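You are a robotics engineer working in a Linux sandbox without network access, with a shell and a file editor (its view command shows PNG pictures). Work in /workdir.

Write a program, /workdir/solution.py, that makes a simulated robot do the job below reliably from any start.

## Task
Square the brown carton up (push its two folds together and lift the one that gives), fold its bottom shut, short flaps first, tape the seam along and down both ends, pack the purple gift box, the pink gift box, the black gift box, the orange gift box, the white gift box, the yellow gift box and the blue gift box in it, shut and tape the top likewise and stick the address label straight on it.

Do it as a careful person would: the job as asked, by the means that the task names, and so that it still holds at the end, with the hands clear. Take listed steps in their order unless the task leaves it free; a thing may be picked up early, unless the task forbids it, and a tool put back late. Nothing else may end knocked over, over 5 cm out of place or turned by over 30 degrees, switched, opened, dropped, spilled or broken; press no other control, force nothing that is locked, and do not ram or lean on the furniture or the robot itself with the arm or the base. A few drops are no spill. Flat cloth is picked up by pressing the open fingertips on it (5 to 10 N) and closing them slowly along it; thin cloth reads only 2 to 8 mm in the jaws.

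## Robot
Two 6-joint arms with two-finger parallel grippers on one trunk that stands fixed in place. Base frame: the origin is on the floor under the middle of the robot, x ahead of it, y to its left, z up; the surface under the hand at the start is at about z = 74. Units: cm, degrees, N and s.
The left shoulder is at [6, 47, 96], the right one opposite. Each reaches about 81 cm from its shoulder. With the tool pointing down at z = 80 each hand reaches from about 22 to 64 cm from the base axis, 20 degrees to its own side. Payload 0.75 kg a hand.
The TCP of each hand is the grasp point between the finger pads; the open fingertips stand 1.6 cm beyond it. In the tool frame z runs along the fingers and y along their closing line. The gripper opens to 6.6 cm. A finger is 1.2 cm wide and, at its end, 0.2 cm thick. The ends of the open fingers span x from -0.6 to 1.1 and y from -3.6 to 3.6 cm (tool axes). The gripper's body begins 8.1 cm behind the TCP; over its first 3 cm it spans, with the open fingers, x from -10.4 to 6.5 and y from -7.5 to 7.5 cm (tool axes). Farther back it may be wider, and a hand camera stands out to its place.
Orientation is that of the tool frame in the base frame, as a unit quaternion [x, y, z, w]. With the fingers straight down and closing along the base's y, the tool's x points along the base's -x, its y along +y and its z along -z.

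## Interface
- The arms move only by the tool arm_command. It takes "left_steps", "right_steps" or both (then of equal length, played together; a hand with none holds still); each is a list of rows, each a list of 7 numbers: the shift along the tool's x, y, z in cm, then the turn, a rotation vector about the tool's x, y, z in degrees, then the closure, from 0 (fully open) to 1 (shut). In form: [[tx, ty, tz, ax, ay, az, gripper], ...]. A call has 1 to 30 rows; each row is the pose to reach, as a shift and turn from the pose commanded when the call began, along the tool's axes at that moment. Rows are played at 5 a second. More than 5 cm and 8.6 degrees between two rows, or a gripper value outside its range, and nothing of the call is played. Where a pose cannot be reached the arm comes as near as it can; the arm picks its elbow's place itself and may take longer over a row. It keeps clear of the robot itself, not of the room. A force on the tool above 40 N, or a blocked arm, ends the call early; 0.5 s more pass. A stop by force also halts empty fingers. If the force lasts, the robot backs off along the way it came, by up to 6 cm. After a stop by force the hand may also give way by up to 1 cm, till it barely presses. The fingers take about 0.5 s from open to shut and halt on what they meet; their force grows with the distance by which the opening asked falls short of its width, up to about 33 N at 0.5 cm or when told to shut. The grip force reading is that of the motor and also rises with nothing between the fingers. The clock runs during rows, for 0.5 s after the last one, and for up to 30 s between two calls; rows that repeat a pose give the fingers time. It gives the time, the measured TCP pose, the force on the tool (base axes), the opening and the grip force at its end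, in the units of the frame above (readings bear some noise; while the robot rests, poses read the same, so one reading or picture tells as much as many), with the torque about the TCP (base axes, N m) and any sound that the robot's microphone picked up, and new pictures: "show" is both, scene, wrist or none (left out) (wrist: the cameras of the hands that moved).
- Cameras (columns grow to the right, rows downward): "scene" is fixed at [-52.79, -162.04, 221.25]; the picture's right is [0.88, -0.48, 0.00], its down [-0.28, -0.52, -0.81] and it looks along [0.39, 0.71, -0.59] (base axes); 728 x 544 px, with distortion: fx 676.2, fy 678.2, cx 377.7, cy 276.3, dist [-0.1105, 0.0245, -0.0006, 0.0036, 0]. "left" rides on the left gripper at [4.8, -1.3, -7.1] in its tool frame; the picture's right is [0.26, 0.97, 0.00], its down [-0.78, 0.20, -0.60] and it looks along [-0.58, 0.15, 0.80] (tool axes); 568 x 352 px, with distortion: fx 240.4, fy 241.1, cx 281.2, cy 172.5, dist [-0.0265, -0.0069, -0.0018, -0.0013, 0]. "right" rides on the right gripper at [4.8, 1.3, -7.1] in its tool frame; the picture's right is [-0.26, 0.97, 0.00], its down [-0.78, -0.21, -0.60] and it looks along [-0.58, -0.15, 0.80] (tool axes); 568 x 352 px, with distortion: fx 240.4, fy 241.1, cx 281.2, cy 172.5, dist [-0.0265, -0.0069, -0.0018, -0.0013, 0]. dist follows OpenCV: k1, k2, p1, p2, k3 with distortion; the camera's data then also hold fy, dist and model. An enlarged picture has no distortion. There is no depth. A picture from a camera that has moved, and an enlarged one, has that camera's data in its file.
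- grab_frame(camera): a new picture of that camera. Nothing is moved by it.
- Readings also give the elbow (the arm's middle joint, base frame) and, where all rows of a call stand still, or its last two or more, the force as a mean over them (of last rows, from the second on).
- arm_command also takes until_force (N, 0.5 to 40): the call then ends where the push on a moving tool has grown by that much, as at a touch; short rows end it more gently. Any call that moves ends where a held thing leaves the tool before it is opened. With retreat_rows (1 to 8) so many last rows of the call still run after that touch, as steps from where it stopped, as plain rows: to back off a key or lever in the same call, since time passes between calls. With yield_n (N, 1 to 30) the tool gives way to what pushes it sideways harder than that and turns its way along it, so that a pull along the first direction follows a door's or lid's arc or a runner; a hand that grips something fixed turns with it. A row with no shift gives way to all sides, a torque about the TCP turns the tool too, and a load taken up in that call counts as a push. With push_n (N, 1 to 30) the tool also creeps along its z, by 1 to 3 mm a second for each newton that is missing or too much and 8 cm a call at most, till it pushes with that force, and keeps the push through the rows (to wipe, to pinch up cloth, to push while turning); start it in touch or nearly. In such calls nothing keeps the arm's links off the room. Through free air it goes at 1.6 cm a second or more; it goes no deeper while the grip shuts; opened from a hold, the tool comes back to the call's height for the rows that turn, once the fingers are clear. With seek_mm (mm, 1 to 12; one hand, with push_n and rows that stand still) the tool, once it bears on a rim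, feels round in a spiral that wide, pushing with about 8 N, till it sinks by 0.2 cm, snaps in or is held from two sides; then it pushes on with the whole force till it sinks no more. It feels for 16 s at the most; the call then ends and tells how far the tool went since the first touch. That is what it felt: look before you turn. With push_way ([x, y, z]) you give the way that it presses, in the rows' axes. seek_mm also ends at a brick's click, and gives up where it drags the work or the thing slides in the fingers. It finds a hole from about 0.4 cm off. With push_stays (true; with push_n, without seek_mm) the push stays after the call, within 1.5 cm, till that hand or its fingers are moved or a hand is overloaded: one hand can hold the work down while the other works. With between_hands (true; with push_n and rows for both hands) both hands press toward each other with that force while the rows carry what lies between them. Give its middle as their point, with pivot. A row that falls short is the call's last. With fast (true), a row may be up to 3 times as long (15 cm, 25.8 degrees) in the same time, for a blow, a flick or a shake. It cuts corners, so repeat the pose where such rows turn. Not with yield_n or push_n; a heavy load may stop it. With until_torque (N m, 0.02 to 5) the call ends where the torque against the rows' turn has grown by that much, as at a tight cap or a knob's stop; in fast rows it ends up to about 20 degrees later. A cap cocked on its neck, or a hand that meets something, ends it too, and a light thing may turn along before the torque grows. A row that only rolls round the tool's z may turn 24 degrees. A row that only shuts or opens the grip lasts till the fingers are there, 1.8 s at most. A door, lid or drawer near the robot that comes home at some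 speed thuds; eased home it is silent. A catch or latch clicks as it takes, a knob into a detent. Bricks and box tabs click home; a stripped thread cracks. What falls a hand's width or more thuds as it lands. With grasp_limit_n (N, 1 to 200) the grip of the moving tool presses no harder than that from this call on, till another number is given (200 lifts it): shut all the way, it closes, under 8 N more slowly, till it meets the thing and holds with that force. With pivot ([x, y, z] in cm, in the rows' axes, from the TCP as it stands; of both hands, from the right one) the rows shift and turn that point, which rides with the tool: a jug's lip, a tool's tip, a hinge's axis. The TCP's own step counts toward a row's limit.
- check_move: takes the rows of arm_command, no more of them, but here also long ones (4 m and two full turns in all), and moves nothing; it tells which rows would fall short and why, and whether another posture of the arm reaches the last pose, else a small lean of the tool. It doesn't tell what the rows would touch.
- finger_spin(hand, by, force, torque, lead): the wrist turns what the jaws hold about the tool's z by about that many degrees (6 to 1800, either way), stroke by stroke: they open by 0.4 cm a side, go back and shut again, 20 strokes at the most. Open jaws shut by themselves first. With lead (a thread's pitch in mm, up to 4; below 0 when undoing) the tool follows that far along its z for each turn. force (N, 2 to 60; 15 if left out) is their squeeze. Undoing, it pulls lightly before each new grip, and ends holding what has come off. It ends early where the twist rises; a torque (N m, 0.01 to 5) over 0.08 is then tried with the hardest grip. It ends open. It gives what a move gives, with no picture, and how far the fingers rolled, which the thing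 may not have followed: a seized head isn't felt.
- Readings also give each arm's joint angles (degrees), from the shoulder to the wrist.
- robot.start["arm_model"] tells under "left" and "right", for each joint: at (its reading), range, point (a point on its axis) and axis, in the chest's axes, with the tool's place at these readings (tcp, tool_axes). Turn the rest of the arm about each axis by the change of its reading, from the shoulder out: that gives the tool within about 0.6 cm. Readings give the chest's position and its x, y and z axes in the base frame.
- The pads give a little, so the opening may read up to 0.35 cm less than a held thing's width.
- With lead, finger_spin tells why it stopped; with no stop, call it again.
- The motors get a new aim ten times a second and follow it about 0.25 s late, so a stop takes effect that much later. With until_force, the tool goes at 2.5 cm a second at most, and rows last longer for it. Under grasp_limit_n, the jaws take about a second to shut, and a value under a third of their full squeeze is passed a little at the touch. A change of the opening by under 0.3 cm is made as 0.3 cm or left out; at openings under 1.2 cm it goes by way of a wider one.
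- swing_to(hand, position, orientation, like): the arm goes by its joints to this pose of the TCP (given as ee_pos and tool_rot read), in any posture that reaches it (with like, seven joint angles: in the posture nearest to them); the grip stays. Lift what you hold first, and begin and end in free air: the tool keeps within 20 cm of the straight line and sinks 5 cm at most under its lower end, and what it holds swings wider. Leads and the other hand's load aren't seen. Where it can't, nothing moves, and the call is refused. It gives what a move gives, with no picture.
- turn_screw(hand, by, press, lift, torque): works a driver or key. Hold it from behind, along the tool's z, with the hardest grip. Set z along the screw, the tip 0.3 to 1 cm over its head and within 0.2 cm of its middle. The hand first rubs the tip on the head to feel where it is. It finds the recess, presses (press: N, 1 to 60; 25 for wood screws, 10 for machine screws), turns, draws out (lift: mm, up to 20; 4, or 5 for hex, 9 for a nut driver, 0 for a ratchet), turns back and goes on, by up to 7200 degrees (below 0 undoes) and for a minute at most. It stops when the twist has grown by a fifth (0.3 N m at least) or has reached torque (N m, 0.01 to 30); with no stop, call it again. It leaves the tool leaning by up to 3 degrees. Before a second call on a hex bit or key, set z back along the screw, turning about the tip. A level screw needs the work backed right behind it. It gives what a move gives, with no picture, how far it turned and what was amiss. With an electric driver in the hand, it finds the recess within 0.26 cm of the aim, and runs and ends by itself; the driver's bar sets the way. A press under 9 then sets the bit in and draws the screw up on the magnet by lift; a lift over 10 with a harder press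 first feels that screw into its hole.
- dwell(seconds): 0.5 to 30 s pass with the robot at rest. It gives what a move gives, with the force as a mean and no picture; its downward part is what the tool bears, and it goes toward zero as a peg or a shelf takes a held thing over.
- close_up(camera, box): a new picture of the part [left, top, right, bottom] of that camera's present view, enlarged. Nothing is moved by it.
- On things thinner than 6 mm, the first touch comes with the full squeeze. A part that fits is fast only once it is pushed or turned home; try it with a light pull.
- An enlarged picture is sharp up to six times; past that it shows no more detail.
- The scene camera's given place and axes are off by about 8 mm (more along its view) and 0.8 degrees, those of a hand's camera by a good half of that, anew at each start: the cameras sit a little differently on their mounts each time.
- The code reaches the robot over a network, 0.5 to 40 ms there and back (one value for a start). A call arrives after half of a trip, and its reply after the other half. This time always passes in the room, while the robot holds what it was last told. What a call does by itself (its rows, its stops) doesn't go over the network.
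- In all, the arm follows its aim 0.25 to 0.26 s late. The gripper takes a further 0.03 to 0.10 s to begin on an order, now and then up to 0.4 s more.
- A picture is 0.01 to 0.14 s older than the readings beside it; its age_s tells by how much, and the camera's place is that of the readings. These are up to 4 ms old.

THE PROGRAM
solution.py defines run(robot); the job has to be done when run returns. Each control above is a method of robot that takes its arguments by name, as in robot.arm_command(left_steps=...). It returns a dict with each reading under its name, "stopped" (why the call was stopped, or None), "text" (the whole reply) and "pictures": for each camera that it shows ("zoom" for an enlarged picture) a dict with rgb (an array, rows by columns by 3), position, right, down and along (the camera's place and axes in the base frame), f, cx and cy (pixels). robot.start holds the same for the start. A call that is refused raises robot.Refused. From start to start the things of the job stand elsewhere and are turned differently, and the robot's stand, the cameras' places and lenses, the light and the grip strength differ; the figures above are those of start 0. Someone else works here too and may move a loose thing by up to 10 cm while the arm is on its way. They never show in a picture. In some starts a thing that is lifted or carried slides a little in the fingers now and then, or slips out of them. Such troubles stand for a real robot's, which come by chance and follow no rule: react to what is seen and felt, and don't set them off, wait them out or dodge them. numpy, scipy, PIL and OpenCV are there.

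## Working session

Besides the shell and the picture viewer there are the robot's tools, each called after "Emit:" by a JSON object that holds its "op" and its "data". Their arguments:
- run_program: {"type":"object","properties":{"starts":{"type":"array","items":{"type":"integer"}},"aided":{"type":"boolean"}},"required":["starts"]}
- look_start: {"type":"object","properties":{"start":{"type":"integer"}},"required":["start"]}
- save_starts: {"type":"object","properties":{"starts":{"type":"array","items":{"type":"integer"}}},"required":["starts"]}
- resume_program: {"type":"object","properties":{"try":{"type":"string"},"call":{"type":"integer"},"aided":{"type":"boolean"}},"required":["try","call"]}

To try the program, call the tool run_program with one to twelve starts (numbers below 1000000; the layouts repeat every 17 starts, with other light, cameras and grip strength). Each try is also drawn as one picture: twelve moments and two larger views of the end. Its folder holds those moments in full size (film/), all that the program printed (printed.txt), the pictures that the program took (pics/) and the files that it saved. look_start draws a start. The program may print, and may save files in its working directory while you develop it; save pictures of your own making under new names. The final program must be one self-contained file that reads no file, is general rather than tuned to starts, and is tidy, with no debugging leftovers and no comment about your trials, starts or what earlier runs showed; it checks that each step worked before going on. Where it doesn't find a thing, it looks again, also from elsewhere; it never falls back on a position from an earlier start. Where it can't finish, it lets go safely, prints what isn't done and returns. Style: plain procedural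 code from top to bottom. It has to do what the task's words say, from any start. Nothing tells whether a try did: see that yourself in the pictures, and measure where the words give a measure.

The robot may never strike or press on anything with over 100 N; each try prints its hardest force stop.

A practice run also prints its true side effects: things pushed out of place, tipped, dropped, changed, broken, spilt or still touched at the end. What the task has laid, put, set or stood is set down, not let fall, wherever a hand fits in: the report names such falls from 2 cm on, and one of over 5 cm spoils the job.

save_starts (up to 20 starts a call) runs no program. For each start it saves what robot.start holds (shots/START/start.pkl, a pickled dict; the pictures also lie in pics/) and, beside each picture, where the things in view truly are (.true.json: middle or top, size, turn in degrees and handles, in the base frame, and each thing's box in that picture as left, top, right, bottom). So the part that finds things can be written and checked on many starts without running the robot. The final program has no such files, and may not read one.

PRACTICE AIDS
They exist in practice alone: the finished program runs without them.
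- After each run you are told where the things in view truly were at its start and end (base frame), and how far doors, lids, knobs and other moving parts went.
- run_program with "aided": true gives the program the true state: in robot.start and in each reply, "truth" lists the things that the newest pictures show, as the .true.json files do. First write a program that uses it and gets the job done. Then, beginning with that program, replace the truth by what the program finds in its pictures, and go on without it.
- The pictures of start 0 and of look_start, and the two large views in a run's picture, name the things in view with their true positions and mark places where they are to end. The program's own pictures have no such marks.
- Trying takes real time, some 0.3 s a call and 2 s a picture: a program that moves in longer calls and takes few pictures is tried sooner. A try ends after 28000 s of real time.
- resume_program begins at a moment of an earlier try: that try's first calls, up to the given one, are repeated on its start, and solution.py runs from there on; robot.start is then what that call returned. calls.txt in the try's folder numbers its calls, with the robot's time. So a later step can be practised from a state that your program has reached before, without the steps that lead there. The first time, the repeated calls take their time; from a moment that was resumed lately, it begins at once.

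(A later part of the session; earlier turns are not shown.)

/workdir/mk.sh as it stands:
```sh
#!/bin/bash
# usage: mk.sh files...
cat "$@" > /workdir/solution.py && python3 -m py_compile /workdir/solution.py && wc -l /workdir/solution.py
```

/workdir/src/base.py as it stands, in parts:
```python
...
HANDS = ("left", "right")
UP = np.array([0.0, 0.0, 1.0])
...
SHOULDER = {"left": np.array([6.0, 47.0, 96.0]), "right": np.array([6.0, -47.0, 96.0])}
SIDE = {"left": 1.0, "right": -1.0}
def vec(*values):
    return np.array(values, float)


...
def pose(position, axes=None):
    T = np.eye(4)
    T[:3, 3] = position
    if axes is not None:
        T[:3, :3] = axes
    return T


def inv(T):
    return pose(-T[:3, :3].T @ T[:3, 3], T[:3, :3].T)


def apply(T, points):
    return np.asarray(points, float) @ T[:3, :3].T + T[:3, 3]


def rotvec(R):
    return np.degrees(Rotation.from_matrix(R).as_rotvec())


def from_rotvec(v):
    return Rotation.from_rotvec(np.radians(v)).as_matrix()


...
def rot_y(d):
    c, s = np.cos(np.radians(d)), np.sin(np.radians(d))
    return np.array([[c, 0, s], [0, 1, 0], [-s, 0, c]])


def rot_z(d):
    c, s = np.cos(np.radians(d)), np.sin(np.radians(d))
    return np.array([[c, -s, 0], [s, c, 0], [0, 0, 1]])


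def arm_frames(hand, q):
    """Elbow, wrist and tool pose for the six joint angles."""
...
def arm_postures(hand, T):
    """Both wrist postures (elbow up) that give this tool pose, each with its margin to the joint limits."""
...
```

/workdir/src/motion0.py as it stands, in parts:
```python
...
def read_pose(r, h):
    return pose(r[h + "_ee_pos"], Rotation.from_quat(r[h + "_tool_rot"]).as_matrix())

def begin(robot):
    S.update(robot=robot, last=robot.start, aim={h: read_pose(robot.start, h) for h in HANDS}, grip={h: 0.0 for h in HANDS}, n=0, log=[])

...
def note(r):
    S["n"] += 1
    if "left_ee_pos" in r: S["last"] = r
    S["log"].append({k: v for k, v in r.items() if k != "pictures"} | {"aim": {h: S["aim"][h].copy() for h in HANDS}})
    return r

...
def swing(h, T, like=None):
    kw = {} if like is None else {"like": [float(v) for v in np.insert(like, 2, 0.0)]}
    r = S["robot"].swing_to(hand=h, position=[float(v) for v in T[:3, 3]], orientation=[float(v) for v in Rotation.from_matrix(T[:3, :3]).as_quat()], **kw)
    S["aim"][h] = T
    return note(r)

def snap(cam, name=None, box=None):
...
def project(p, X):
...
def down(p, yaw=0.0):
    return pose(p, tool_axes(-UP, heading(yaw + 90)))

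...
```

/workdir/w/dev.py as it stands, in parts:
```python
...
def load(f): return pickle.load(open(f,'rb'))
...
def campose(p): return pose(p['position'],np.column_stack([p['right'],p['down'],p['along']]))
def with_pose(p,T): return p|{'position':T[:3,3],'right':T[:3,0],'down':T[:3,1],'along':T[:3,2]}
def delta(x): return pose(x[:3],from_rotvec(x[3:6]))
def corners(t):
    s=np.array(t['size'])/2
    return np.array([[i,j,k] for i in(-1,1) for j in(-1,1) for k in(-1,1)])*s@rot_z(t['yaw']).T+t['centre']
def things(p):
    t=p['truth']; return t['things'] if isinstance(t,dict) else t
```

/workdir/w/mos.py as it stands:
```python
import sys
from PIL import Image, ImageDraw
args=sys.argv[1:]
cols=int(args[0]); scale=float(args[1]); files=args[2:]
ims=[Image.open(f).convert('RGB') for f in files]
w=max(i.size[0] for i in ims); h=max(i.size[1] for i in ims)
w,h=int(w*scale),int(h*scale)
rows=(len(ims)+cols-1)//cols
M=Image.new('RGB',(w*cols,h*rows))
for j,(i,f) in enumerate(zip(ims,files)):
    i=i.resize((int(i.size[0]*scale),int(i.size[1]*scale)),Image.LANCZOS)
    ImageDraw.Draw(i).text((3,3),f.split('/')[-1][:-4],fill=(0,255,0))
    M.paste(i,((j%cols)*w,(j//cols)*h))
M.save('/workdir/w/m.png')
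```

```bash
cd /workdir && head -14 runs/005_start13/printed.txt | cut -c1-330;  cd runs/005_start13; python3 ../../w/mos.py 2 1 s006.png s008.png
```

```text
[(array([  25.49,   26.62,  122.24,   38.5 ,   29.81, -103.01]), np.float64(43.37637785186621)), (array([  25.49,   26.62,  122.24, -141.5 ,  -29.81,   76.99]), np.float64(33.49721366874218))] [(array([ 41.05,  26.82, 121.8 ,  38.49,  21.62, -78.77]), np.float64(43.17875722847356)), (array([  41.05,   26.82,  121.8 , -141.51,  -
4 t6.7  left pos [36.35 26.21 77.54] off [ 0.38 -0.1   0.55] rot [-0.58 -0.7  -0.07] F [0.4, 0.0, 3.1] M [-0.01, 0.13, -0.05] w 4.6 0.1 q [24.8, 23.1, 0.0, 122.9, 35.3, 32.3, -100.4] 
4 t6.7  right pos [ 32.51 -18.77  77.53] off [0.27 0.45 0.8 ] rot [ 1.26 -0.62  0.28] F [0.0, -0.9, 2.8] M [0.0, -0.02, 0.0] w 4.6 0.0 q [39.8, 22.9, 0.0, 123.3, 35.2, 24.3, -76.4] 
5 t8.2  left pos [36.22 25.74 75.86] off [ 0.25 -0.57  1.07] rot [-0.87 -1.28 -1.21] F [-7.4, -0.5, 15.2] M [0.26, -0.45, -0.04] w 4.52 0.0 q [25.4, 26.0, 0.0, 122.8, 38.8, 29.7, -104.9] 
5 t8.2  right pos [ 32.53 -18.84  75.77] off [0.29 0.38 1.24] rot [ 1.33 -0.73  0.43] F [-3.5, -9.1, 19.3] M [-0.24, 0.65, 0.34] w 4.64 1.9 q [39.7, 25.8, 0.0, 123.4, 39.6, 21.7, -81.6] 
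    6 C ([35.3, 12.4, 74.2], -95.0, 0); C inside ([30.8, 12.8, 82.8], -95.0, None); C left wall 2.0; red tape gun ([39.9, -24.3, 76.9], -6.0, 0); C left bottom flap 0.0; C left top flap 0.0; C back wall 178.0; C front bottom flap 0.0
STOP stopped in row 4 (right hand): the force on the tool passed its limit at 40 N (the readings are from after the stop); the commanded pose is now the measured one
7 t9.8  left pos [36.13 25.59 75.71] off [0. 0. 0.] rot [0. 0. 0.] F [-4.1, 2.3, 9.3] M [0.19, -0.4, 0.18] w 4.52 0.0 q [25.9, 26.3, 0.0, 122.6, 38.1, 29.6, -102.6] stopped in row 4 (right hand): the force on the tool passed its limit at 40 N (the readings are from after the stop); the commanded pose is now the measured one
7 t9.8  right pos [ 32.61 -18.68  75.77] off [0. 0. 0.] rot [0. 0. 0.] F [2.0, -0.3, 4.7] M [-0.05, 0.28, 0.15] w 4.62 0.8 q [39.9, 26.1, 0.0, 122.8, 37.9, 22.1, -80.0] stopped in row 4 (right hand): the force on the tool passed its limit at 40 N (the readings are from after the stop); the commanded pose is now the measured one
    8 C ([35.3, 12.4, 74.2], -95.0, 0); C inside ([30.8, 12.8, 82.8], -95.0, None); C left wall 2.0; red tape gun ([39.9, -24.3, 76.9], -6.0, 0); C left bottom flap 0.0; C left top flap 0.0; C back wall 178.0; C front bottom flap 0.0
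CHECKPOINT 8
9 t12.6  left pos [36.1  25.59 75.72] off [-0.03  0.    0.01] rot [ 0.08  0.08 -0.01] F [-3.4, 2.0, 4.7] M [0.03, -0.13, 0.09] w 4.54 0.1 q [26.0, 26.2, 0.0, 122.6, 38.0, 29.6, -102.6] 
9 t12.6  right pos [ 32.28 -17.64  80.08] off [-0.49 -0.78 -1.16] rot [-1.28  1.08 -0.24] F [-0.8, -1.0, -4.4] M [0.07, -0.09, 0.0] w 4.6 0.0 q [41.8, 19.9, 0.0, 120.3, 26.0, 30.1, -65.0] 
    10 C ([35.3, 12.4, 74.2], -95.0, 0); C inside ([30.8, 12.8, 82.8], -95.0, None); C left wall 2.0; red tape gun ([39.9, -24.3, 76.9], -6.0, 0); C left bottom flap 0.0; C left top flap 0.0; C back wall 178.0; C front bottom flap 0.0
```

View /workdir/w/m.png

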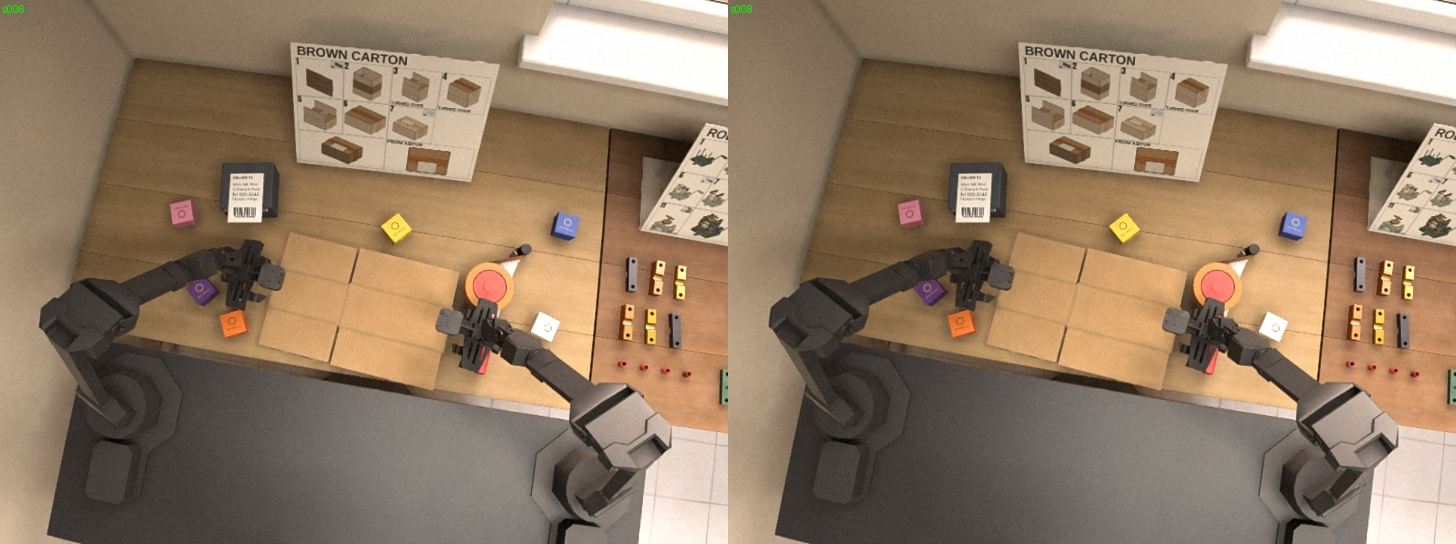

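```bash
cd /workdir && cat > w/e4.py <<'E'

def run(robot):
    begin(robot)
    rng = np.random.default_rng(1)
    st = robot.start["truth"]; st = st["things"] if isinstance(st, dict) else st
    B = np.array([t["centre"] for t in st if "gift" in t["name"] or "label" in t["name"]])
    park = {"left": down(vec(25, 50, 110)), "right": down(vec(25, -55, 110))}
    for h in HANDS: swing(h, park[h])
    data = []
    for h in HANDS:
        p = robot.start["pictures"][h]
        mount = inv(read_pose(robot.start, h)) @ pose(p["position"], np.column_stack([p["right"], p["down"], p["along"]]))
        k = 0
        while k < 36:
            q = vec(rng.uniform(-15, 65), rng.uniform(-40, 55), rng.uniform(40, 140), rng.uniform(-100, 100), rng.uniform(-30, 110), rng.uniform(-150, 150))
            if abs(q[4]) < 15 or q[4] < 0: continue
            e, w, T = arm_frames(h, q)
            if T[2, 3] < 92 or w[2] < 95 or T[0, 3] > 55 or T[0, 3] < 25 or T[2, 3] > 120 or abs(T[1, 3]) > 52 or T[1, 3] * SIDE[h] < -12: continue
            C = T @ mount
            d = apply(inv(C), B); uv = d[:, :2] / d[:, 2:] * 240 + [281, 172]
            ok = (d[:, 2] > 0) & (uv[:, 0] > 20) & (uv[:, 0] < 548) & (uv[:, 1] > 15) & ((uv[:, 1] < 130) | ((abs(uv[:, 0] - 281) < 70) & (uv[:, 1] < 330)))
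            if ok.sum() < 5: continue
            try: r = swing(h, T, q)
            except robot.Refused as ex: continue
            if r["stopped"]: print(r["stopped"])
            q1 = r[h + "_joint angles"]
            r = note(robot.dwell(seconds=1))
            pic = snap(h, "%s%02d" % (h, k)); k += 1
            data.append((h, q, q1, r[h + "_joint angles"], r[h + "_mean force"], r[h + "_ft_torque"]))
        swing(h, park[h])
    pickle.dump(data, open("data.pkl", "wb"))
E
./mk.sh src/base.py src/motion0.py w/e4.py
```

```text
270 /workdir/solution.py
```

Emit:
{"op": "run_program", "data": {"starts": [13], "aided": true}}

```text
start 13: the program ran to its end; ended at 293 s after 220 calls; force stops 0; side effects: none; picture: runs/006_start13/film.png
truly, at the start (base frame, cm): brown carton middle [35.3, 12.4, 74.2], turned -95.0 degrees; purple gift box middle [32.6, 39.8, 75.9], turned -39.0 degrees; brown carton inside top [30.8, 12.8, 82.8], turned -95.0 degrees; pink gift box middle [49.6, 48.6, 75.9], turned 112.0 degrees; black gift box middle [41.4, 31.1, 75.9], turned -146.0 degrees; orange gift box middle [26.4, 31.0, 75.9], turned -63.0 degrees; white gift box middle [37.0, -37.5, 75.9], turned 162.0 degrees; yellow gift box middle [53.9, -1.4, 75.9], turned -42.0 degrees; blue gift box middle [61.2, -40.1, 75.9], turned -97.0 degrees; address label middle [54.3, 33.0, 81.5], turned -81.0 degrees; brown carton back wall middle [33.9, -4.5, 75.2], turned to 178.0 degrees (shut 90.0, open 0.0); brown carton back top flap middle [43.3, -5.3, 75.2], turned to 0.0 degrees (shut 90.0, open 0.0); brown carton back bottom flap middle [24.6, -3.7, 75.2], turned to 0.0 degrees (shut 90.0, open 0.0); label feeder middle [56.8, 33.4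, 77.7], turned -81.0 degrees; brown carton left wall middle [35.6, 15.9, 74.9], turned to 2.0 degrees (shut 90.0, open 0.0); red tape gun middle [39.9, -24.3, 76.9], turned -6.0 degrees
truly, at the end (base frame, cm): brown carton middle [35.3, 12.4, 74.2], turned -95.0 degrees; purple gift box middle [32.6, 39.8, 75.9], turned -39.0 degrees; brown carton inside top [30.8, 12.8, 82.8], turned -95.0 degrees; pink gift box middle [49.6, 48.6, 75.9], turned 112.0 degrees; black gift box middle [41.4, 31.1, 75.9], turned -146.0 degrees; orange gift box middle [26.4, 31.0, 75.9], turned -63.0 degrees; white gift box middle [37.0, -37.5, 75.9], turned 162.0 degrees; yellow gift box middle [53.9, -1.4, 75.9], turned -42.0 degrees; blue gift box middle [61.2, -40.1, 75.9], turned -97.0 degrees; address label middle [54.3, 33.0, 81.5], turned -81.0 degrees; red spring middle [31.7, -57.0, 75.0], turned -90.0 degrees; red spring middle [31.7, -62.2, 75.0], turned -20.0 degrees; red spring middle [31.7, -67.4, 75.0], turned 50.0 degrees; tall bronze bearing middle [41.2, -57.0, 75.3], turned -90.0 degrees; low brass bearing middle [41.2, -63.0, 74.8], turned -87.0 degrees; red spring middle [31.7, -72.6, 75.0], turned 120.0 degrees
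truly, parts that move: brown carton back wall turns from 90 (shut) to 0 (open) degrees: 178 at the start, 178 to 178 on the way, 178 at the end; brown carton back top flap turns from 90 (shut) to 0 (open) degrees: 0 at the start, 0 to 0 on the way, 0 at the end; brown carton back bottom flap turns from 90 (shut) to 0 (open) degrees: 0 at the start, 0 to 0 on the way, 0 at the end; brown carton left wall turns from 90 (shut) to 0 (open) degrees: 2 at the start, 2 to 2 on the way, 2 at the end; brown carton front top flap turns from 90 (shut) to 0 (open) degrees: 0 at the start, 0 to 0 on the way, 0 at the end; brown carton front bottom flap turns from 90 (shut) to 0 (open) degrees: 0 at the start, 0 to 0 on the way, 0 at the end; brown carton left bottom flap turns from 90 (shut) to 0 (open) degrees: 0 at the start, 0 to 0 on the way, 0 at the end; brown carton left top flap turns from 90 (shut) to 0 (open) degrees: 0 at the start, 0 to 0 on the way, 0 at the end
```

```bash
cd /workdir && cat > w/t5.py <<'E'
exec(open('/workdir/w/dev.py').read())
run=sys.argv[1]
data=load(run+'/data.pkl')
out=[]
for i,(h,q,q1,q2,F,M) in enumerate(data):
    k=i%36
    p=load(f'{run}/{h}{k:02d}.pkl')
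    H,W=p['rgb'].shape[:2]
    tr=[t for t in things(p) if 'box' in t and ('gift' in t['name'] or 'label' in t['name'] or 'bearing' in t['name'] )]
    tr=[t for t in tr if t['box'][0]>0 and t['box'][1]>0 and t['box'][2]<W and t['box'][3]<H]
    def res(x):
        c=with_pose(p,campose(p)@delta(x)); o=[]
        for t in tr:
            uv=project(c,corners(t)); o+=list(np.r_[uv.min(0),uv.max(0)]-t['box'])
        return np.r_[o,x*0.01]
    if len(tr)<3: continue
    r=least_squares(res,np.zeros(6),loss='soft_l1',f_scale=0.5)
    cov=np.linalg.inv(r.jac.T@r.jac)*0.16
    Tr=p['tools'][h]; mount=inv(Tr)@campose(p); Tt=campose(p)@delta(r.x)@inv(mount)
    q2=np.delete(q2,2); q1=np.delete(q1,2)
    P=arm_postures(h,Tt)
    dq=P[0][0]-q2 if P else np.zeros(6)
    out.append((h,q,q1,q2,p,tr))
    if k<16: print(h[0],len(tr),'%.1f'%np.abs(r.fun).mean(),'sd%.1f'%np.sqrt(cov[0,0]+cov[1,1]+cov[2,2]),'dp',Tt[:3,3]-Tr[:3,3],'drot(tool)',rotvec(Tr[:3,:3].T@Tt[:3,:3]).round(1),'dq',dq.round(1),'lag',(q2-q).round(1))
for o in out: o[4].pop('rgb')
pickle.dump(out,open(run+'/cal.pkl','wb'))
E
python3 w/t5.py runs/006_start13
```

```text
(no output)
```

```bash
cd /workdir && python3 -c "
exec(open('/workdir/w/dev.py').read())
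p=load('runs/006_start13/left03.pkl'); print(things(p)[:3])"; ls runs/006_start13/pics | head -12; cat runs/006_start13/pics/*_left.json | head -c 600
```

```text
[{'name': 'brown carton', 'centre': [35.3, 12.4, 74.2], 'size': [24.0, 10.1, 0.4], 'yaw': -95.0, 'tilt': 0, 'foot_top_z': [74.0, 74.3]}, {'name': 'purple gift box', 'centre': [32.6, 39.8, 75.9], 'size': [5.0, 5.0, 3.8], 'yaw': -39.0, 'tilt': 0, 'foot_top_z': [74.0, 77.8]}, {'name': 'brown carton inside', 'top': [30.8, 12.8, 82.8], 'size': [22.8, 15.8], 'yaw': -95.0}]
000_left.json
000_left.png
000_right.json
000_right.png
000_scene.json
000_scene.png
006_left.json
006_left.png
009_left.json
009_left.png
013_left.json
013_left.png
{"position": [35.29, 31.9, 105.75], "right": [-0.254, 0.9672, 0.0055], "down": [0.7818, 0.2019, 0.5899], "along": [0.5695, 0.1541, -0.8074], "f": 240.4, "cx": 281.2, "cy": 172.5, "fy": 241.1, "dist": [-0.0265, -0.0069, -0.0018, -0.0013, 0], "model": "radial", "age_s": 0.044}{"position": [30.73, 25.05, 105.87], "right": [-0.7511, 0.4401, -0.4922], "down": [0.1761, 0.852, 0.493], "along": [0.6363, 0.2836, -0.7174], "f": 240.4, "cx": 281.2, "cy": 172.5, "fy": 241.1, "dist": [-0.0265, -0.0069, -0.0018, -0.0013, 0], "model": "radial", "age_s": 0.027}{"position": [47.78, 46.58, 101.63], "right": [-0
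```

```bash
cd /workdir && cat >> w/dev.py <<'E'
def cuboid_edges(T,size,eye):
    s=np.array(size)/2; e=apply(inv(T),eye); out=[]
    for a in range(3):
        b,c=(a+1)%3,(a+2)%3
        for i in(-1,1):
            for j in(-1,1):
                if e[b]*i>s[b] or e[c]*j>s[c]:
                    P=np.zeros((2,3)); P[:,a]=(-s[a],s[a]); P[:,b]=i*s[b]; P[:,c]=j*s[c]; out.append(apply(T,P))
    return out
def sample(img,uv):
    sh=uv.shape[:-1]; m=uv.reshape(-1,sh[-1],2).astype(np.float32)
    return cv2.remap(img,m[...,0],m[...,1],cv2.INTER_LINEAR,borderMode=cv2.BORDER_REPLICATE).reshape(sh+img.shape[2:])
def fit_cam(p,segs,x0,radii=(8,5,3,2,2),mask=None):
    img=np.sqrt(cv2.GaussianBlur(p['rgb'].astype(np.float32),(0,0),0.7)); H,W=img.shape[:2]
    segs=np.array(segs); t=np.linspace(.15,.85,6)[None,:,None]
    P=(segs[:,:1]*(1-t)+segs[:,1:]*t).reshape(-1,3); D=np.repeat(segs[:,1]-segs[:,0],6,0)*0.01
    x=x0.copy(); cam=lambda x: with_pose(p,campose(p)@delta(x))
    for R in radii:
        c=cam(x); uv=project(c,P); d=project(c,P+D)-uv; d/=np.linalg.norm(d,axis=1)[:,None]; n=d[:,::-1]*[1,-1]
        ok=((P-c['position'])@c['along']>3)&(uv[:,0]>3)&(uv[:,0]<W-3)&(uv[:,1]>3)&(uv[:,1]<H-3)
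        ok&=np.linalg.norm(((P-c['position'])/((P-c['position'])@c['along'])[:,None]),axis=1)<1.9
        if mask is not None: ok&=sample(mask,uv[None])[0]<0.1
        if ok.sum()<20: return x,9,0,None
        s=np.arange(-R-1,R+1.01,.5)
        prof=sum(sample(img,uv[:,None]+n[:,None]*s[None,:,None]+d[:,None]*k) for k in(-1,0,1))/3
        g=np.linalg.norm(prof[:,2:]-prof[:,:-2],axis=2); s=s[1:-1]
        j=np.argmax((g*np.exp(-.5*(s/R)**2))[:,1:-1],1)+1; r=np.arange(len(j))
        a,b,cc=g[r,j-1],g[r,j],g[r,j+1]
        off=s[j]+np.clip(.25*(a-cc)/np.minimum(a-2*b+cc,-1e-6),-.5,.5); ok&=b>0.5
        tgt=uv+n*off[:,None]
        f=lambda x: np.r_[((project(cam(x),P[ok])-tgt[ok])*n[ok]).sum(1),x*0.05]
        r=least_squares(f,x,loss='cauchy',f_scale=max(.4,R/5)); x=r.x
    return x,np.median(np.abs(r.fun)),ok.sum(),r.jac.T@r.jac
E
cat > w/t5.py <<'E'
exec(open('/workdir/w/dev.py').read())
run=sys.argv[1]
data=load(run+'/data.pkl')
out=[]; masks={}
for h in HANDS:
    st=np.array([load(f'{run}/{h}{k:02d}.pkl')['rgb'].mean(2) for k in range(36)])
    masks[h]=cv2.dilate((np.median(st,0)<60).astype(np.float32),np.ones((7,7)))
for i,(h,q,q1,q2,F,M) in enumerate(data):
    k=i%36
    p=load(f'{run}/{h}{k:02d}.pkl')
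    H,W=p['rgb'].shape[:2]
    tr=[t for t in things(p) if ('gift' in t['name'] or 'label' in t['name'] )]
    segs=[]
    for t in tr:
        if 'feeder' in t['name']: continue
        segs+=cuboid_edges(pose(t['centre'],rot_z(t['yaw'])),t['size'],p['position'])
    # coarse rotation search on gradient
    img=np.sqrt(cv2.GaussianBlur(p['rgb'].astype(np.float32),(0,0),1.5))
    G=np.sqrt((cv2.Sobel(img,cv2.CV_32F,1,0)**2+cv2.Sobel(img,cv2.CV_32F,0,1)**2).sum(2)); G=np.minimum(G,10)*(1-masks[h]); G-=cv2.GaussianBlur(G,(0,0),8)
    G[:2]=G[-2:]=0;G[:,:2]=G[:,-2:]=0
    sg=np.array(segs); t=np.linspace(.1,.9,4)[None,:,None]; P=(sg[:,:1]*(1-t)+sg[:,1:]*t).reshape(-1,3)
    d=apply(inv(campose(p)),P); d=d[(d[:,2]>5)&(np.linalg.norm(d,axis=1)/d[:,2]<1.9)]
    g=np.stack(np.meshgrid(*[np.arange(-7,7.1,.7)]*3),-1).reshape(-1,3)
    Rm=Rotation.from_rotvec(np.radians(g)).as_matrix()
    e=np.einsum('pj,njk->npk',d,Rm); c0={**p,'position':np.zeros(3),'right':vec(1,0,0),'down':vec(0,1,0),'along':vec(0,0,1)}
    sc=sample(G,project(c0,e.reshape(-1,3)).reshape(len(g),-1,2)).sum(1)
    best=None
    for j in np.argsort(-sc)[:4]:
        r=fit_cam(p,segs,np.r_[0,0,0,g[j]],mask=masks[h])
        if best is None or r[1]/max(r[2],1)<best[1]/max(best[2],1): best=r
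    x,err,n,Hs=best
    if Hs is None: continue
    cov=np.linalg.inv(Hs)*0.5
    Tr=p['tools'][h]; mount=inv(Tr)@campose(p); Tt=campose(p)@delta(x)@inv(mount)
    q2=np.delete(q2,2); q1=np.delete(q1,2)
    P=arm_postures(h,Tt)
    dq=P[0][0]-q2 if P else np.zeros(6)
    out.append(dict(h=h,q=q,q1=q1,q2=q2,cam=campose(p)@delta(x),mount=mount,H=Hs,err=err,n=n,F=F,M=M,k=k))
    if k<18: print(h[0],n,'%.2f'%err,'sd%.1f'%np.sqrt(cov[0,0]+cov[1,1]+cov[2,2]),'dp',(Tt[:3,3]-Tr[:3,3]).round(1),'drot',rotvec(Tr[:3,:3].T@Tt[:3,:3]).round(1),'dq',dq.round(1),'lag',(q2-q).round(1))
pickle.dump(out,open(run+'/cal.pkl','wb'))
E
python3 w/t5.py runs/006_start13
```

```text
l 196 0.41 sd0.3 dp [0.2 0.1 0.4] drot [-0.3  1.1 -2.6] dq [-1.3  0.2 -1.3  2.2  1.7 -0. ] lag [-0.  -0.   0.  -0.2  0.3 -0.3]
l 248 0.55 sd0.1 dp [1.  0.3 0.3] drot [-1.5 -0.1 -1.9] dq [-0.5  2.2 -3.3  0.2  2.4  2.3] lag [ 0.1  0.2  0.5 -0.5 -0.1 -0.1]
l 183 0.32 sd0.4 dp [0.5 0.3 0.4] drot [ 2.8 -2.5 -0.5] dq [-2.   2.5 -3.7  1.5  3.5 -1.7] lag [-0.1  1.8  0.8  0.2 -0.3  0.4]
l 190 0.41 sd0.2 dp [-0.5  0.4  0. ] drot [ 1.1  1.5 -1.9] dq [-0.8 -0.9  0.   2.   1.  -0. ] lag [-0.2  1.4 -0.1  0.4  0.3 -0.6]
l 224 0.42 sd0.2 dp [0.7 0.7 0.2] drot [ 0.8 -2.5 -1.7] dq [-2.8  0.9 -2.3  2.8  2.4 -2. ] lag [-0.  -0.   0.9 -0.1 -0.2  0.3]
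l 206 0.49 sd0.2 dp [0.9 0.  0.3] drot [-2.3  0.5 -1.2] dq [-1.3  2.6 -5.8  1.   3.5 -1.4] lag [-0.   0.3  0.6  0.4 -0.3 -0.4]
l 242 0.42 sd0.2 dp [0.6 0.4 0.5] drot [-1.2  0.5 -1.2] dq [-1.   3.2 -6.7  1.3  4.3  2.1] lag [ 0.1  2.6  0.8 -0.1 -0.1 -0.2]
l 225 0.46 sd0.2 dp [0.4 0.9 0.3] drot [ 0.4 -2.9 -1.1] dq [-1.4  1.  -2.8  1.3  2.5 -1.2] lag [-0.1  2.2 -0.1  0.4  0.1  0.3]
l 207 0.61 sd0.2 dp [ 0.5 -0.1  0.4] drot [-1.4  1.6 -2.2] dq [-1.2  1.1 -2.7  1.7  2.8  0.3] lag [-0.1  2.2  0.1  0.2  0.1 -0.5]
l 303 0.45 sd0.3 dp [ 1.  -0.   1.3] drot [ 0.4  1.6 -1.6] dq [-0.1  2.4 -3.6  1.5  1.6  3. ] lag [ 0.2  1.4 -0.  -0.4 -0.1  0.1]
l 182 0.34 sd0.3 dp [0.6 0.1 0.5] drot [ 2.9 -0.2 -1.8] dq [-0.9  2.7 -2.4  1.8  2.7  1.2] lag [ 0.1  0.3  0.6 -0.3  0.2  0.4]
l 174 0.50 sd0.1 dp [ 0.6  0.3 -0.1] drot [-0.9 -0.9 -2.2] dq [-1.2  1.8 -1.4 -0.3  2.   1.5] lag [ 0.1  0.  -0.2 -0.2  0.2 -0.5]
l 218 0.34 sd0.2 dp [0.7 0.  0.6] drot [ 1.3  2.8 -1.1] dq [-1.3  2.9 -5.   2.6  4.   1.3] lag [-0.1  0.2  0.9  0.1 -0.4  0.3]
l 175 0.34 sd0.3 dp [-0.5  0.2  0.6] drot [ 2.8 -0.1 -0.7] dq [-1.1 -1.6  0.9  2.2  0.2  0.1] lag [-0.2  1.3 -0.1  0.1 -0.1 -0. ]
l 264 0.47 sd0.1 dp [-0.1  0.4  0.3] drot [ 1.9 -1.6 -1.9] dq [-1.6  0.7 -1.4  1.4  3.3 -0.2] lag [ 0.1  1.9 -0.1 -0.3  0.3  0.3]
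l 295 0.40 sd0.2 dp [1.  0.3 0.5] drot [-1.1  0.3 -2. ] dq [-0.6  2.  -3.  -0.1  2.   2.5] lag [ 0.2  1.8  0.5 -0.7 -0.2  0.1]
l 180 0.48 sd0.2 dp [0.6 0.9 0.7] drot [ 3.  -1.9 -0.4] dq [-2.2 -0.6 -1.9  2.2  0.9 -3.1] lag [-0.2  0.  -0.2  0.4 -0.3  0.2]
l 194 0.22 sd0.7 dp [0.5 0.7 0.8] drot [-1.1  1.6 -1.1] dq [-2.6  0.5 -2.2  2.   2.2 -0.8] lag [ 0.   1.7  0.9 -0.1 -0.4 -0.1]
r 269 0.45 sd0.3 dp [-0.1 -0.3  0.1] drot [ 0.7 -0.9  3.7] dq [ 0.2 -1.   1.5  0.5 -1.8  3.5] lag [-0.2  0.2  0.1  0.3  0.1 -0.1]
r 225 0.40 sd0.2 dp [ 0.6 -0.4  0.2] drot [ 1.1 -0.1  3.7] dq [-0.6 -0.4  0.8  1.2 -1.1  2.3] lag [ 0.1  0.7  0.4 -0.6  0.2  0.7]
r 273 0.40 sd0.2 dp [-0.1 -0.3  0.1] drot [-1.4 -1.   3.8] dq [ 0.6 -1.   1.5  4.4 -1.8 -0.2] lag [-0.1  2.4 -0.1  0.6  0.1 -0.6]
r 233 0.25 sd0.5 dp [ 1.1 -0.6  0.7] drot [1.1 0.1 3. ] dq [-2.3  0.  -1.1  0.9  1.   1.2] lag [ 0.2  1.7 -0.1 -0.3  0.   0.5]
r 324 0.39 sd0.3 dp [ 0.  -0.1  0.2] drot [ 1.6 -0.1  2.8] dq [-1.1 -0.8  0.4  0.9 -0.9  2. ] lag [ 0.1  0.7  0.7 -0.1 -0.3 -0.3]
r 224 0.32 sd0.3 dp [-0.5 -0.7 -0. ] drot [ 2.1 -0.7  2.7] dq [-1.4 -2.2  2.7  0.1 -1.1  2. ] lag [ 0.2  0.2 -0.2 -0.4  0.  -0.3]
r 285 0.34 sd0.4 dp [-0.4 -0.9  0.4] drot [ 2.  -0.5  3.1] dq [-1.8 -2.5  1.7 -0.1 -0.3  2.8] lag [-0.   1.7  0.6 -0.2  0.1 -0. ]
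r 286 0.37 sd0.4 dp [-0.4 -0.4  1.2] drot [0.9 0.4 3.6] dq [-0.  -2.   0.  -0.2  1.   3.5] lag [-0.3  1.9  0.5  0.6  0.6 -0.4]
r 219 0.36 sd0.5 dp [ 0.3 -0.1  0. ] drot [-1.1 -1.3  3.2] dq [-0.9 -0.4  1.3  2.2 -1.2  1.3] lag [-0.   0.1  0.9 -0.5 -0.2 -0.1]
r 293 0.36 sd0.4 dp [-0.  -0.5  0.3] drot [1.6 0.2 3.7] dq [-0.1 -1.8  1.1 -1.  -1.1  4.7] lag [ 0.4  1.2 -0.2 -0.8  0.2  1.1]
r 236 0.37 sd0.4 dp [ 0.2 -0.6  0.2] drot [-1.8 -0.8  3. ] dq [-0.8 -1.3  1.9  1.1 -0.8  2. ] lag [ 0.2  0.   0.9 -0.1 -0.5 -0.4]
r 354 0.43 sd0.2 dp [ 0.  -0.5  0.3] drot [1.8 0.9 3.6] dq [-0.9 -1.1  1.4  0.9 -2.1  2.3] lag [ 0.2  2.1  0.6 -0.1  0.4  0.1]
r 213 0.37 sd0.5 dp [-1.1  0.   0.8] drot [-0.3 -0.2  3.4] dq [ 1.6 -2.2  0.4  5.7  1.5 -1.8] lag [-0.   1.9 -0.1  0.3 -0.1 -0.3]
r 268 0.35 sd0.4 dp [ 0.5 -0.6  0. ] drot [1.6 0.9 3. ] dq [-0.9 -0.4  0.1  0.1 -0.9  2.7] lag [ 0.2  0.4  0.4 -0.7 -0.   0.3]
r 206 0.26 sd0.6 dp [ 0.9 -0.8  0.4] drot [-1.7 -0.2  2.6] dq [-1.9 -0.2 -1.2 -0.   0.3  4. ] lag [ 0.2  0.1 -0.3 -0.4 -0.4 -0.1]
r 221 0.30 sd0.4 dp [0.2 0.2 0.6] drot [ 1.1 -0.2  3.1] dq [-0.3 -0.4 -0.3  0.7 -0.6  2.5] lag [-0.1  0.5  0.6  0.2  0.  -0.1]
r 260 0.33 sd0.5 dp [-0.5 -0.1  0.4] drot [-2.  -0.9  3. ] dq [ 0.3 -2.   2.1  1.6 -2.   2.4] lag [ 0.2  1.8 -0.1 -0.6  0.1 -0. ]
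r 229 0.39 sd0.6 dp [1.9 0.7 0.2] drot [0.2 0.4 2.1] dq [ 0.1  4.9 -9.3  0.3  2.9  4.9] lag [ 0.2  0.4  0.6 -0.1 -0.2  0.3]<string>:45: RuntimeWarning: invalid value encountered in divide
```

```bash
cd /workdir && cat >> w/dev.py <<'E'
def jac(h,q):
    e,w,T=arm_frames(h,q); s=SIDE[h]; waist=rot_z(-s*q[0]); fore=waist@rot_y(q[1]+q[2]); f2=fore@rot_z(-s*q[3])
    ax=np.array([-s*UP,waist[:,1],waist[:,1],-s*fore[:,2],f2[:,1],-s*T[:3,2]]); pts=np.array([SHOULDER[h],SHOULDER[h],e,w,w,w])
    return ax,pts,e,w,T
def grav(h,q):
    ax,pts,e,w,T=jac(h,q); sh=SHOULDER[h]
    ms=[(0.8,sh+(e-sh)*.7,1),(0.75,e+(w-e)*.6,2),(0.9,apply(T,vec(-1,0,-13)),5)]
    return np.array([sum(np.cross((c-pts[j])/100,-UP*9.81*m)@ax[j] for m,c,k in ms if k>=j) for j in range(6)])
E
cat > w/t6.py <<'E'
exec(open('/workdir/w/dev.py').read())
D=load(sys.argv[1]+'/cal.pkl')
for h in HANDS:
    d=[x for x in D if x['h']==h]
    for i,x in enumerate(d):
        x['dir']=np.sign(x['q']-d[i-1]['q']) if i else np.zeros(6); x['g']=grav(h,x['q2'])
    d=[x for x in d[1:] if x['err']<0.62]
    # lag model
    for j in range(6):
        A=np.array([[1,x['dir'][j],x['g'][j]] for x in d]); b=np.array([(x['q2']-x['q'])[j] for x in d])
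        c=np.linalg.lstsq(A,b,rcond=None)[0]; print(h,'lag',j,c,'res %.2f'%np.std(b-A@c),'g range',A[:,2].min().round(2),A[:,2].max().round(2))
    for name,use in [('offs',(1,0,0,0,0)),('grav',(1,1,0,0,0)),('grav+back',(1,1,1,0,0)),('grav+gsign',(1,1,0,1,0)),('geom',(1,0,0,0,1)),('all',(1,1,1,1,1))]:
        def pred(z,x):
            q=x['q2']+z[6:12]+use[1]*z[12:18]*x['g']+use[2]*z[18:24]*x['dir']+use[3]*z[24:30]*np.tanh(x['g']/0.1)
            B=pose(SHOULDER[h])@delta(z[30:36]*use[4])@pose(-SHOULDER[h])
            return B@arm_frames(h,q)[2]@x['mount']@delta(z[:6])
        def errs(z):
            o=[]
            for x in d:
                E=inv(x['cam'])@pred(z,x); o.append(np.r_[E[:3,3],rotvec(E[:3,:3])])
            return np.array(o)
        Ls=[np.linalg.cholesky(np.linalg.inv(np.linalg.inv(x['H'])*0.5+np.eye(6)*0.1**2)).T for x in d]
        r=least_squares(lambda z:np.r_[np.concatenate([L@e for L,e in zip(Ls,errs(z))]),z*0.5],np.zeros(36),loss='soft_l1')
        e=errs(r.x); print(h,name,len(d),'cost %.0f'%r.cost,'med abs',np.median(np.abs(e),0)); 
        if name in('offs','all'): print(r.x.reshape(6,6))
E
python3 w/t6.py runs/006_start13
```

```text
left lag 0 [-0.01 -0.12  0.  ] res 0.07 g range 0.0 0.0
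left lag 1 [ 0.22 -0.79  0.15] res 0.36 g range 1.8 9.15
left lag 2 [-0.35 -0.35  0.18] res 0.12 g range 2.62 4.26
left lag 3 [-0.01 -0.11  0.67] res 0.13 g range -0.52 0.51
left lag 4 [-0.04 -0.16  0.1 ] res 0.12 g range -0.42 0.28
left lag 5 [-0.06 -0.23  1.73] res 0.17 g range -0.07 0.06
left offs 35 cost 205 med abs [0.33 0.51 0.13 0.62 0.44 0.35]
[[-0.24 -0.17 -0.38 -0.15 -0.36 -0.44]
 [-0.66  0.67 -0.89  1.19  1.57  0.52]
 [ 0.    0.    0.    0.    0.    0.  ]
 [ 0.    0.    0.    0.    0.    0.  ]
 [ 0.    0.    0.    0.    0.    0.  ]
 [ 0.    0.    0.    0.    0.    0.  ]]
left grav 35 cost 180 med abs [0.34 0.44 0.17 0.52 0.36 0.42]
left grav+back 35 cost 177 med abs [0.31 0.42 0.16 0.51 0.36 0.37]
left grav+gsign 35 cost 179 med abs [0.34 0.44 0.17 0.52 0.37 0.39]
left geom 35 cost 94 med abs [0.19 0.12 0.1  0.17 0.19 0.19]
left all 35 cost 84 med abs [0.15 0.11 0.1  0.17 0.14 0.17]
[[-0.31 -0.17 -0.33 -0.16 -0.19 -0.59]
 [-0.24  0.24  0.01  1.18  1.44  0.49]
 [ 0.   -0.07 -0.07  0.36 -0.01  0.08]
 [-0.03  0.05 -0.   -0.03 -0.01  0.04]
 [-0.    0.24  0.01 -0.08  0.    0.06]
 [ 0.6   0.09  0.47 -0.17  0.67  0.24]]
right lag 0 [ 0.06 -0.14  0.  ] res 0.07 g range 0.0 0.0
right lag 1 [ 0.1  -0.94  0.16] res 0.17 g range 0.86 9.5
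right lag 2 [ 0.21 -0.39  0.02] res 0.12 g range 2.1 4.51
right lag 3 [ 0.04 -0.1   0.9 ] res 0.23 g range -0.52 0.13
right lag 4 [ 0.01 -0.16  0.49] res 0.16 g range -0.51 0.54
right lag 5 [ 0.01 -0.23  0.68] res 0.25 g range -0.06 0.09
right offs 35 cost 115 med abs [0.25 0.26 0.16 0.22 0.26 0.13]
[[-0.18 -0.17 -0.47  0.52 -0.62  1.28]
 [-0.08 -0.5   0.63  1.07 -1.67  1.3 ]
 [ 0.    0.    0.    0.    0.    0.  ]
 [ 0.    0.    0.    0.    0.    0.  ]
 [ 0.    0.    0.    0.    0.    0.  ]
 [ 0.    0.    0.    0.    0.    0.  ]]
right grav 35 cost 104 med abs [0.27 0.19 0.15 0.23 0.29 0.13]
right grav+back 35 cost 101 med abs [0.29 0.2  0.15 0.21 0.24 0.13]
right grav+gsign 35 cost 104 med abs [0.27 0.18 0.15 0.23 0.29 0.13]
right geom 35 cost 80 med abs [0.27 0.2  0.27 0.18 0.24 0.11]
right all 35 cost 79 med abs [0.28 0.21 0.26 0.19 0.23 0.1 ]
[[-0.15 -0.16 -0.36  0.51 -0.61  1.22]
 [-0.16  0.05 -0.12  1.05 -1.58  1.28]
 [-0.    0.01  0.03 -0.06 -0.08 -0.19]
 [ 0.01  0.01  0.01  0.    0.03  0.  ]
 [-0.    0.05 -0.12 -0.01  0.01  0.05]
 [-0.64 -0.12  0.02 -0.03 -0.07 -0.16]]
```

```bash
cd /workdir && cat > w/t7.py <<'E'
exec(open('/workdir/w/dev.py').read())
D=load(sys.argv[1]+'/cal.pkl')
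for h in HANDS:
    d=[x for x in D if x['h']==h]
    tau=[]
    for x in d:
        ax,pts,e,w,T=jac(h,x['q2'])
        tau.append([ (np.cross((T[:3,3]-pts[j])/100,x['F'])+x['M'])@ax[j] for j in range(6)]); x['g']=grav(h,x['q2'])
    tau=np.array(tau)
    for j in range(6):
        A=np.array([[1,(x['q2']-x['q'])[j],x['g'][j]] for x in d]); b=tau[:,j]
        c=np.linalg.lstsq(A,b,rcond=None)[0]; print(h,j,c,'res %.2f of %.2f'%(np.std(b-A@c),np.std(b)), 'creep',np.std([(x['q2']-x['q1'])[j] for x in d]).round(2))
E
python3 w/t7.py runs/006_start13
```

```text
left 0 [-0.09  0.47  0.  ] res 0.59 of 0.59 creep 0.13
left 1 [-0.38  0.35  0.06] res 0.53 of 0.63 creep 0.1
left 2 [ 2.27  3.69 -0.89] res 0.65 of 1.50 creep 0.15
left 3 [ 0.01 -0.03  0.29] res 0.24 of 0.26 creep 0.18
left 4 [-0.03 -2.15  0.55] res 0.90 of 1.00 creep 0.1
left 5 [-0.    0.    0.09] res 0.03 of 0.03 creep 0.1
right 0 [0.07 0.26 0.  ] res 0.74 of 0.74 creep 0.07
right 1 [-0.53  0.61  0.05] res 0.57 of 0.74 creep 0.11
right 2 [ 0.02  3.51 -0.19] res 0.70 of 1.55 creep 0.18
right 3 [ 0.   -0.1   0.16] res 0.31 of 0.31 creep 0.32
right 4 [ 0.16 -1.56  1.48] res 1.00 of 1.06 creep 0.18
right 5 [ 0.    0.04 -0.18] res 0.03 of 0.04 creep 0.27
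```

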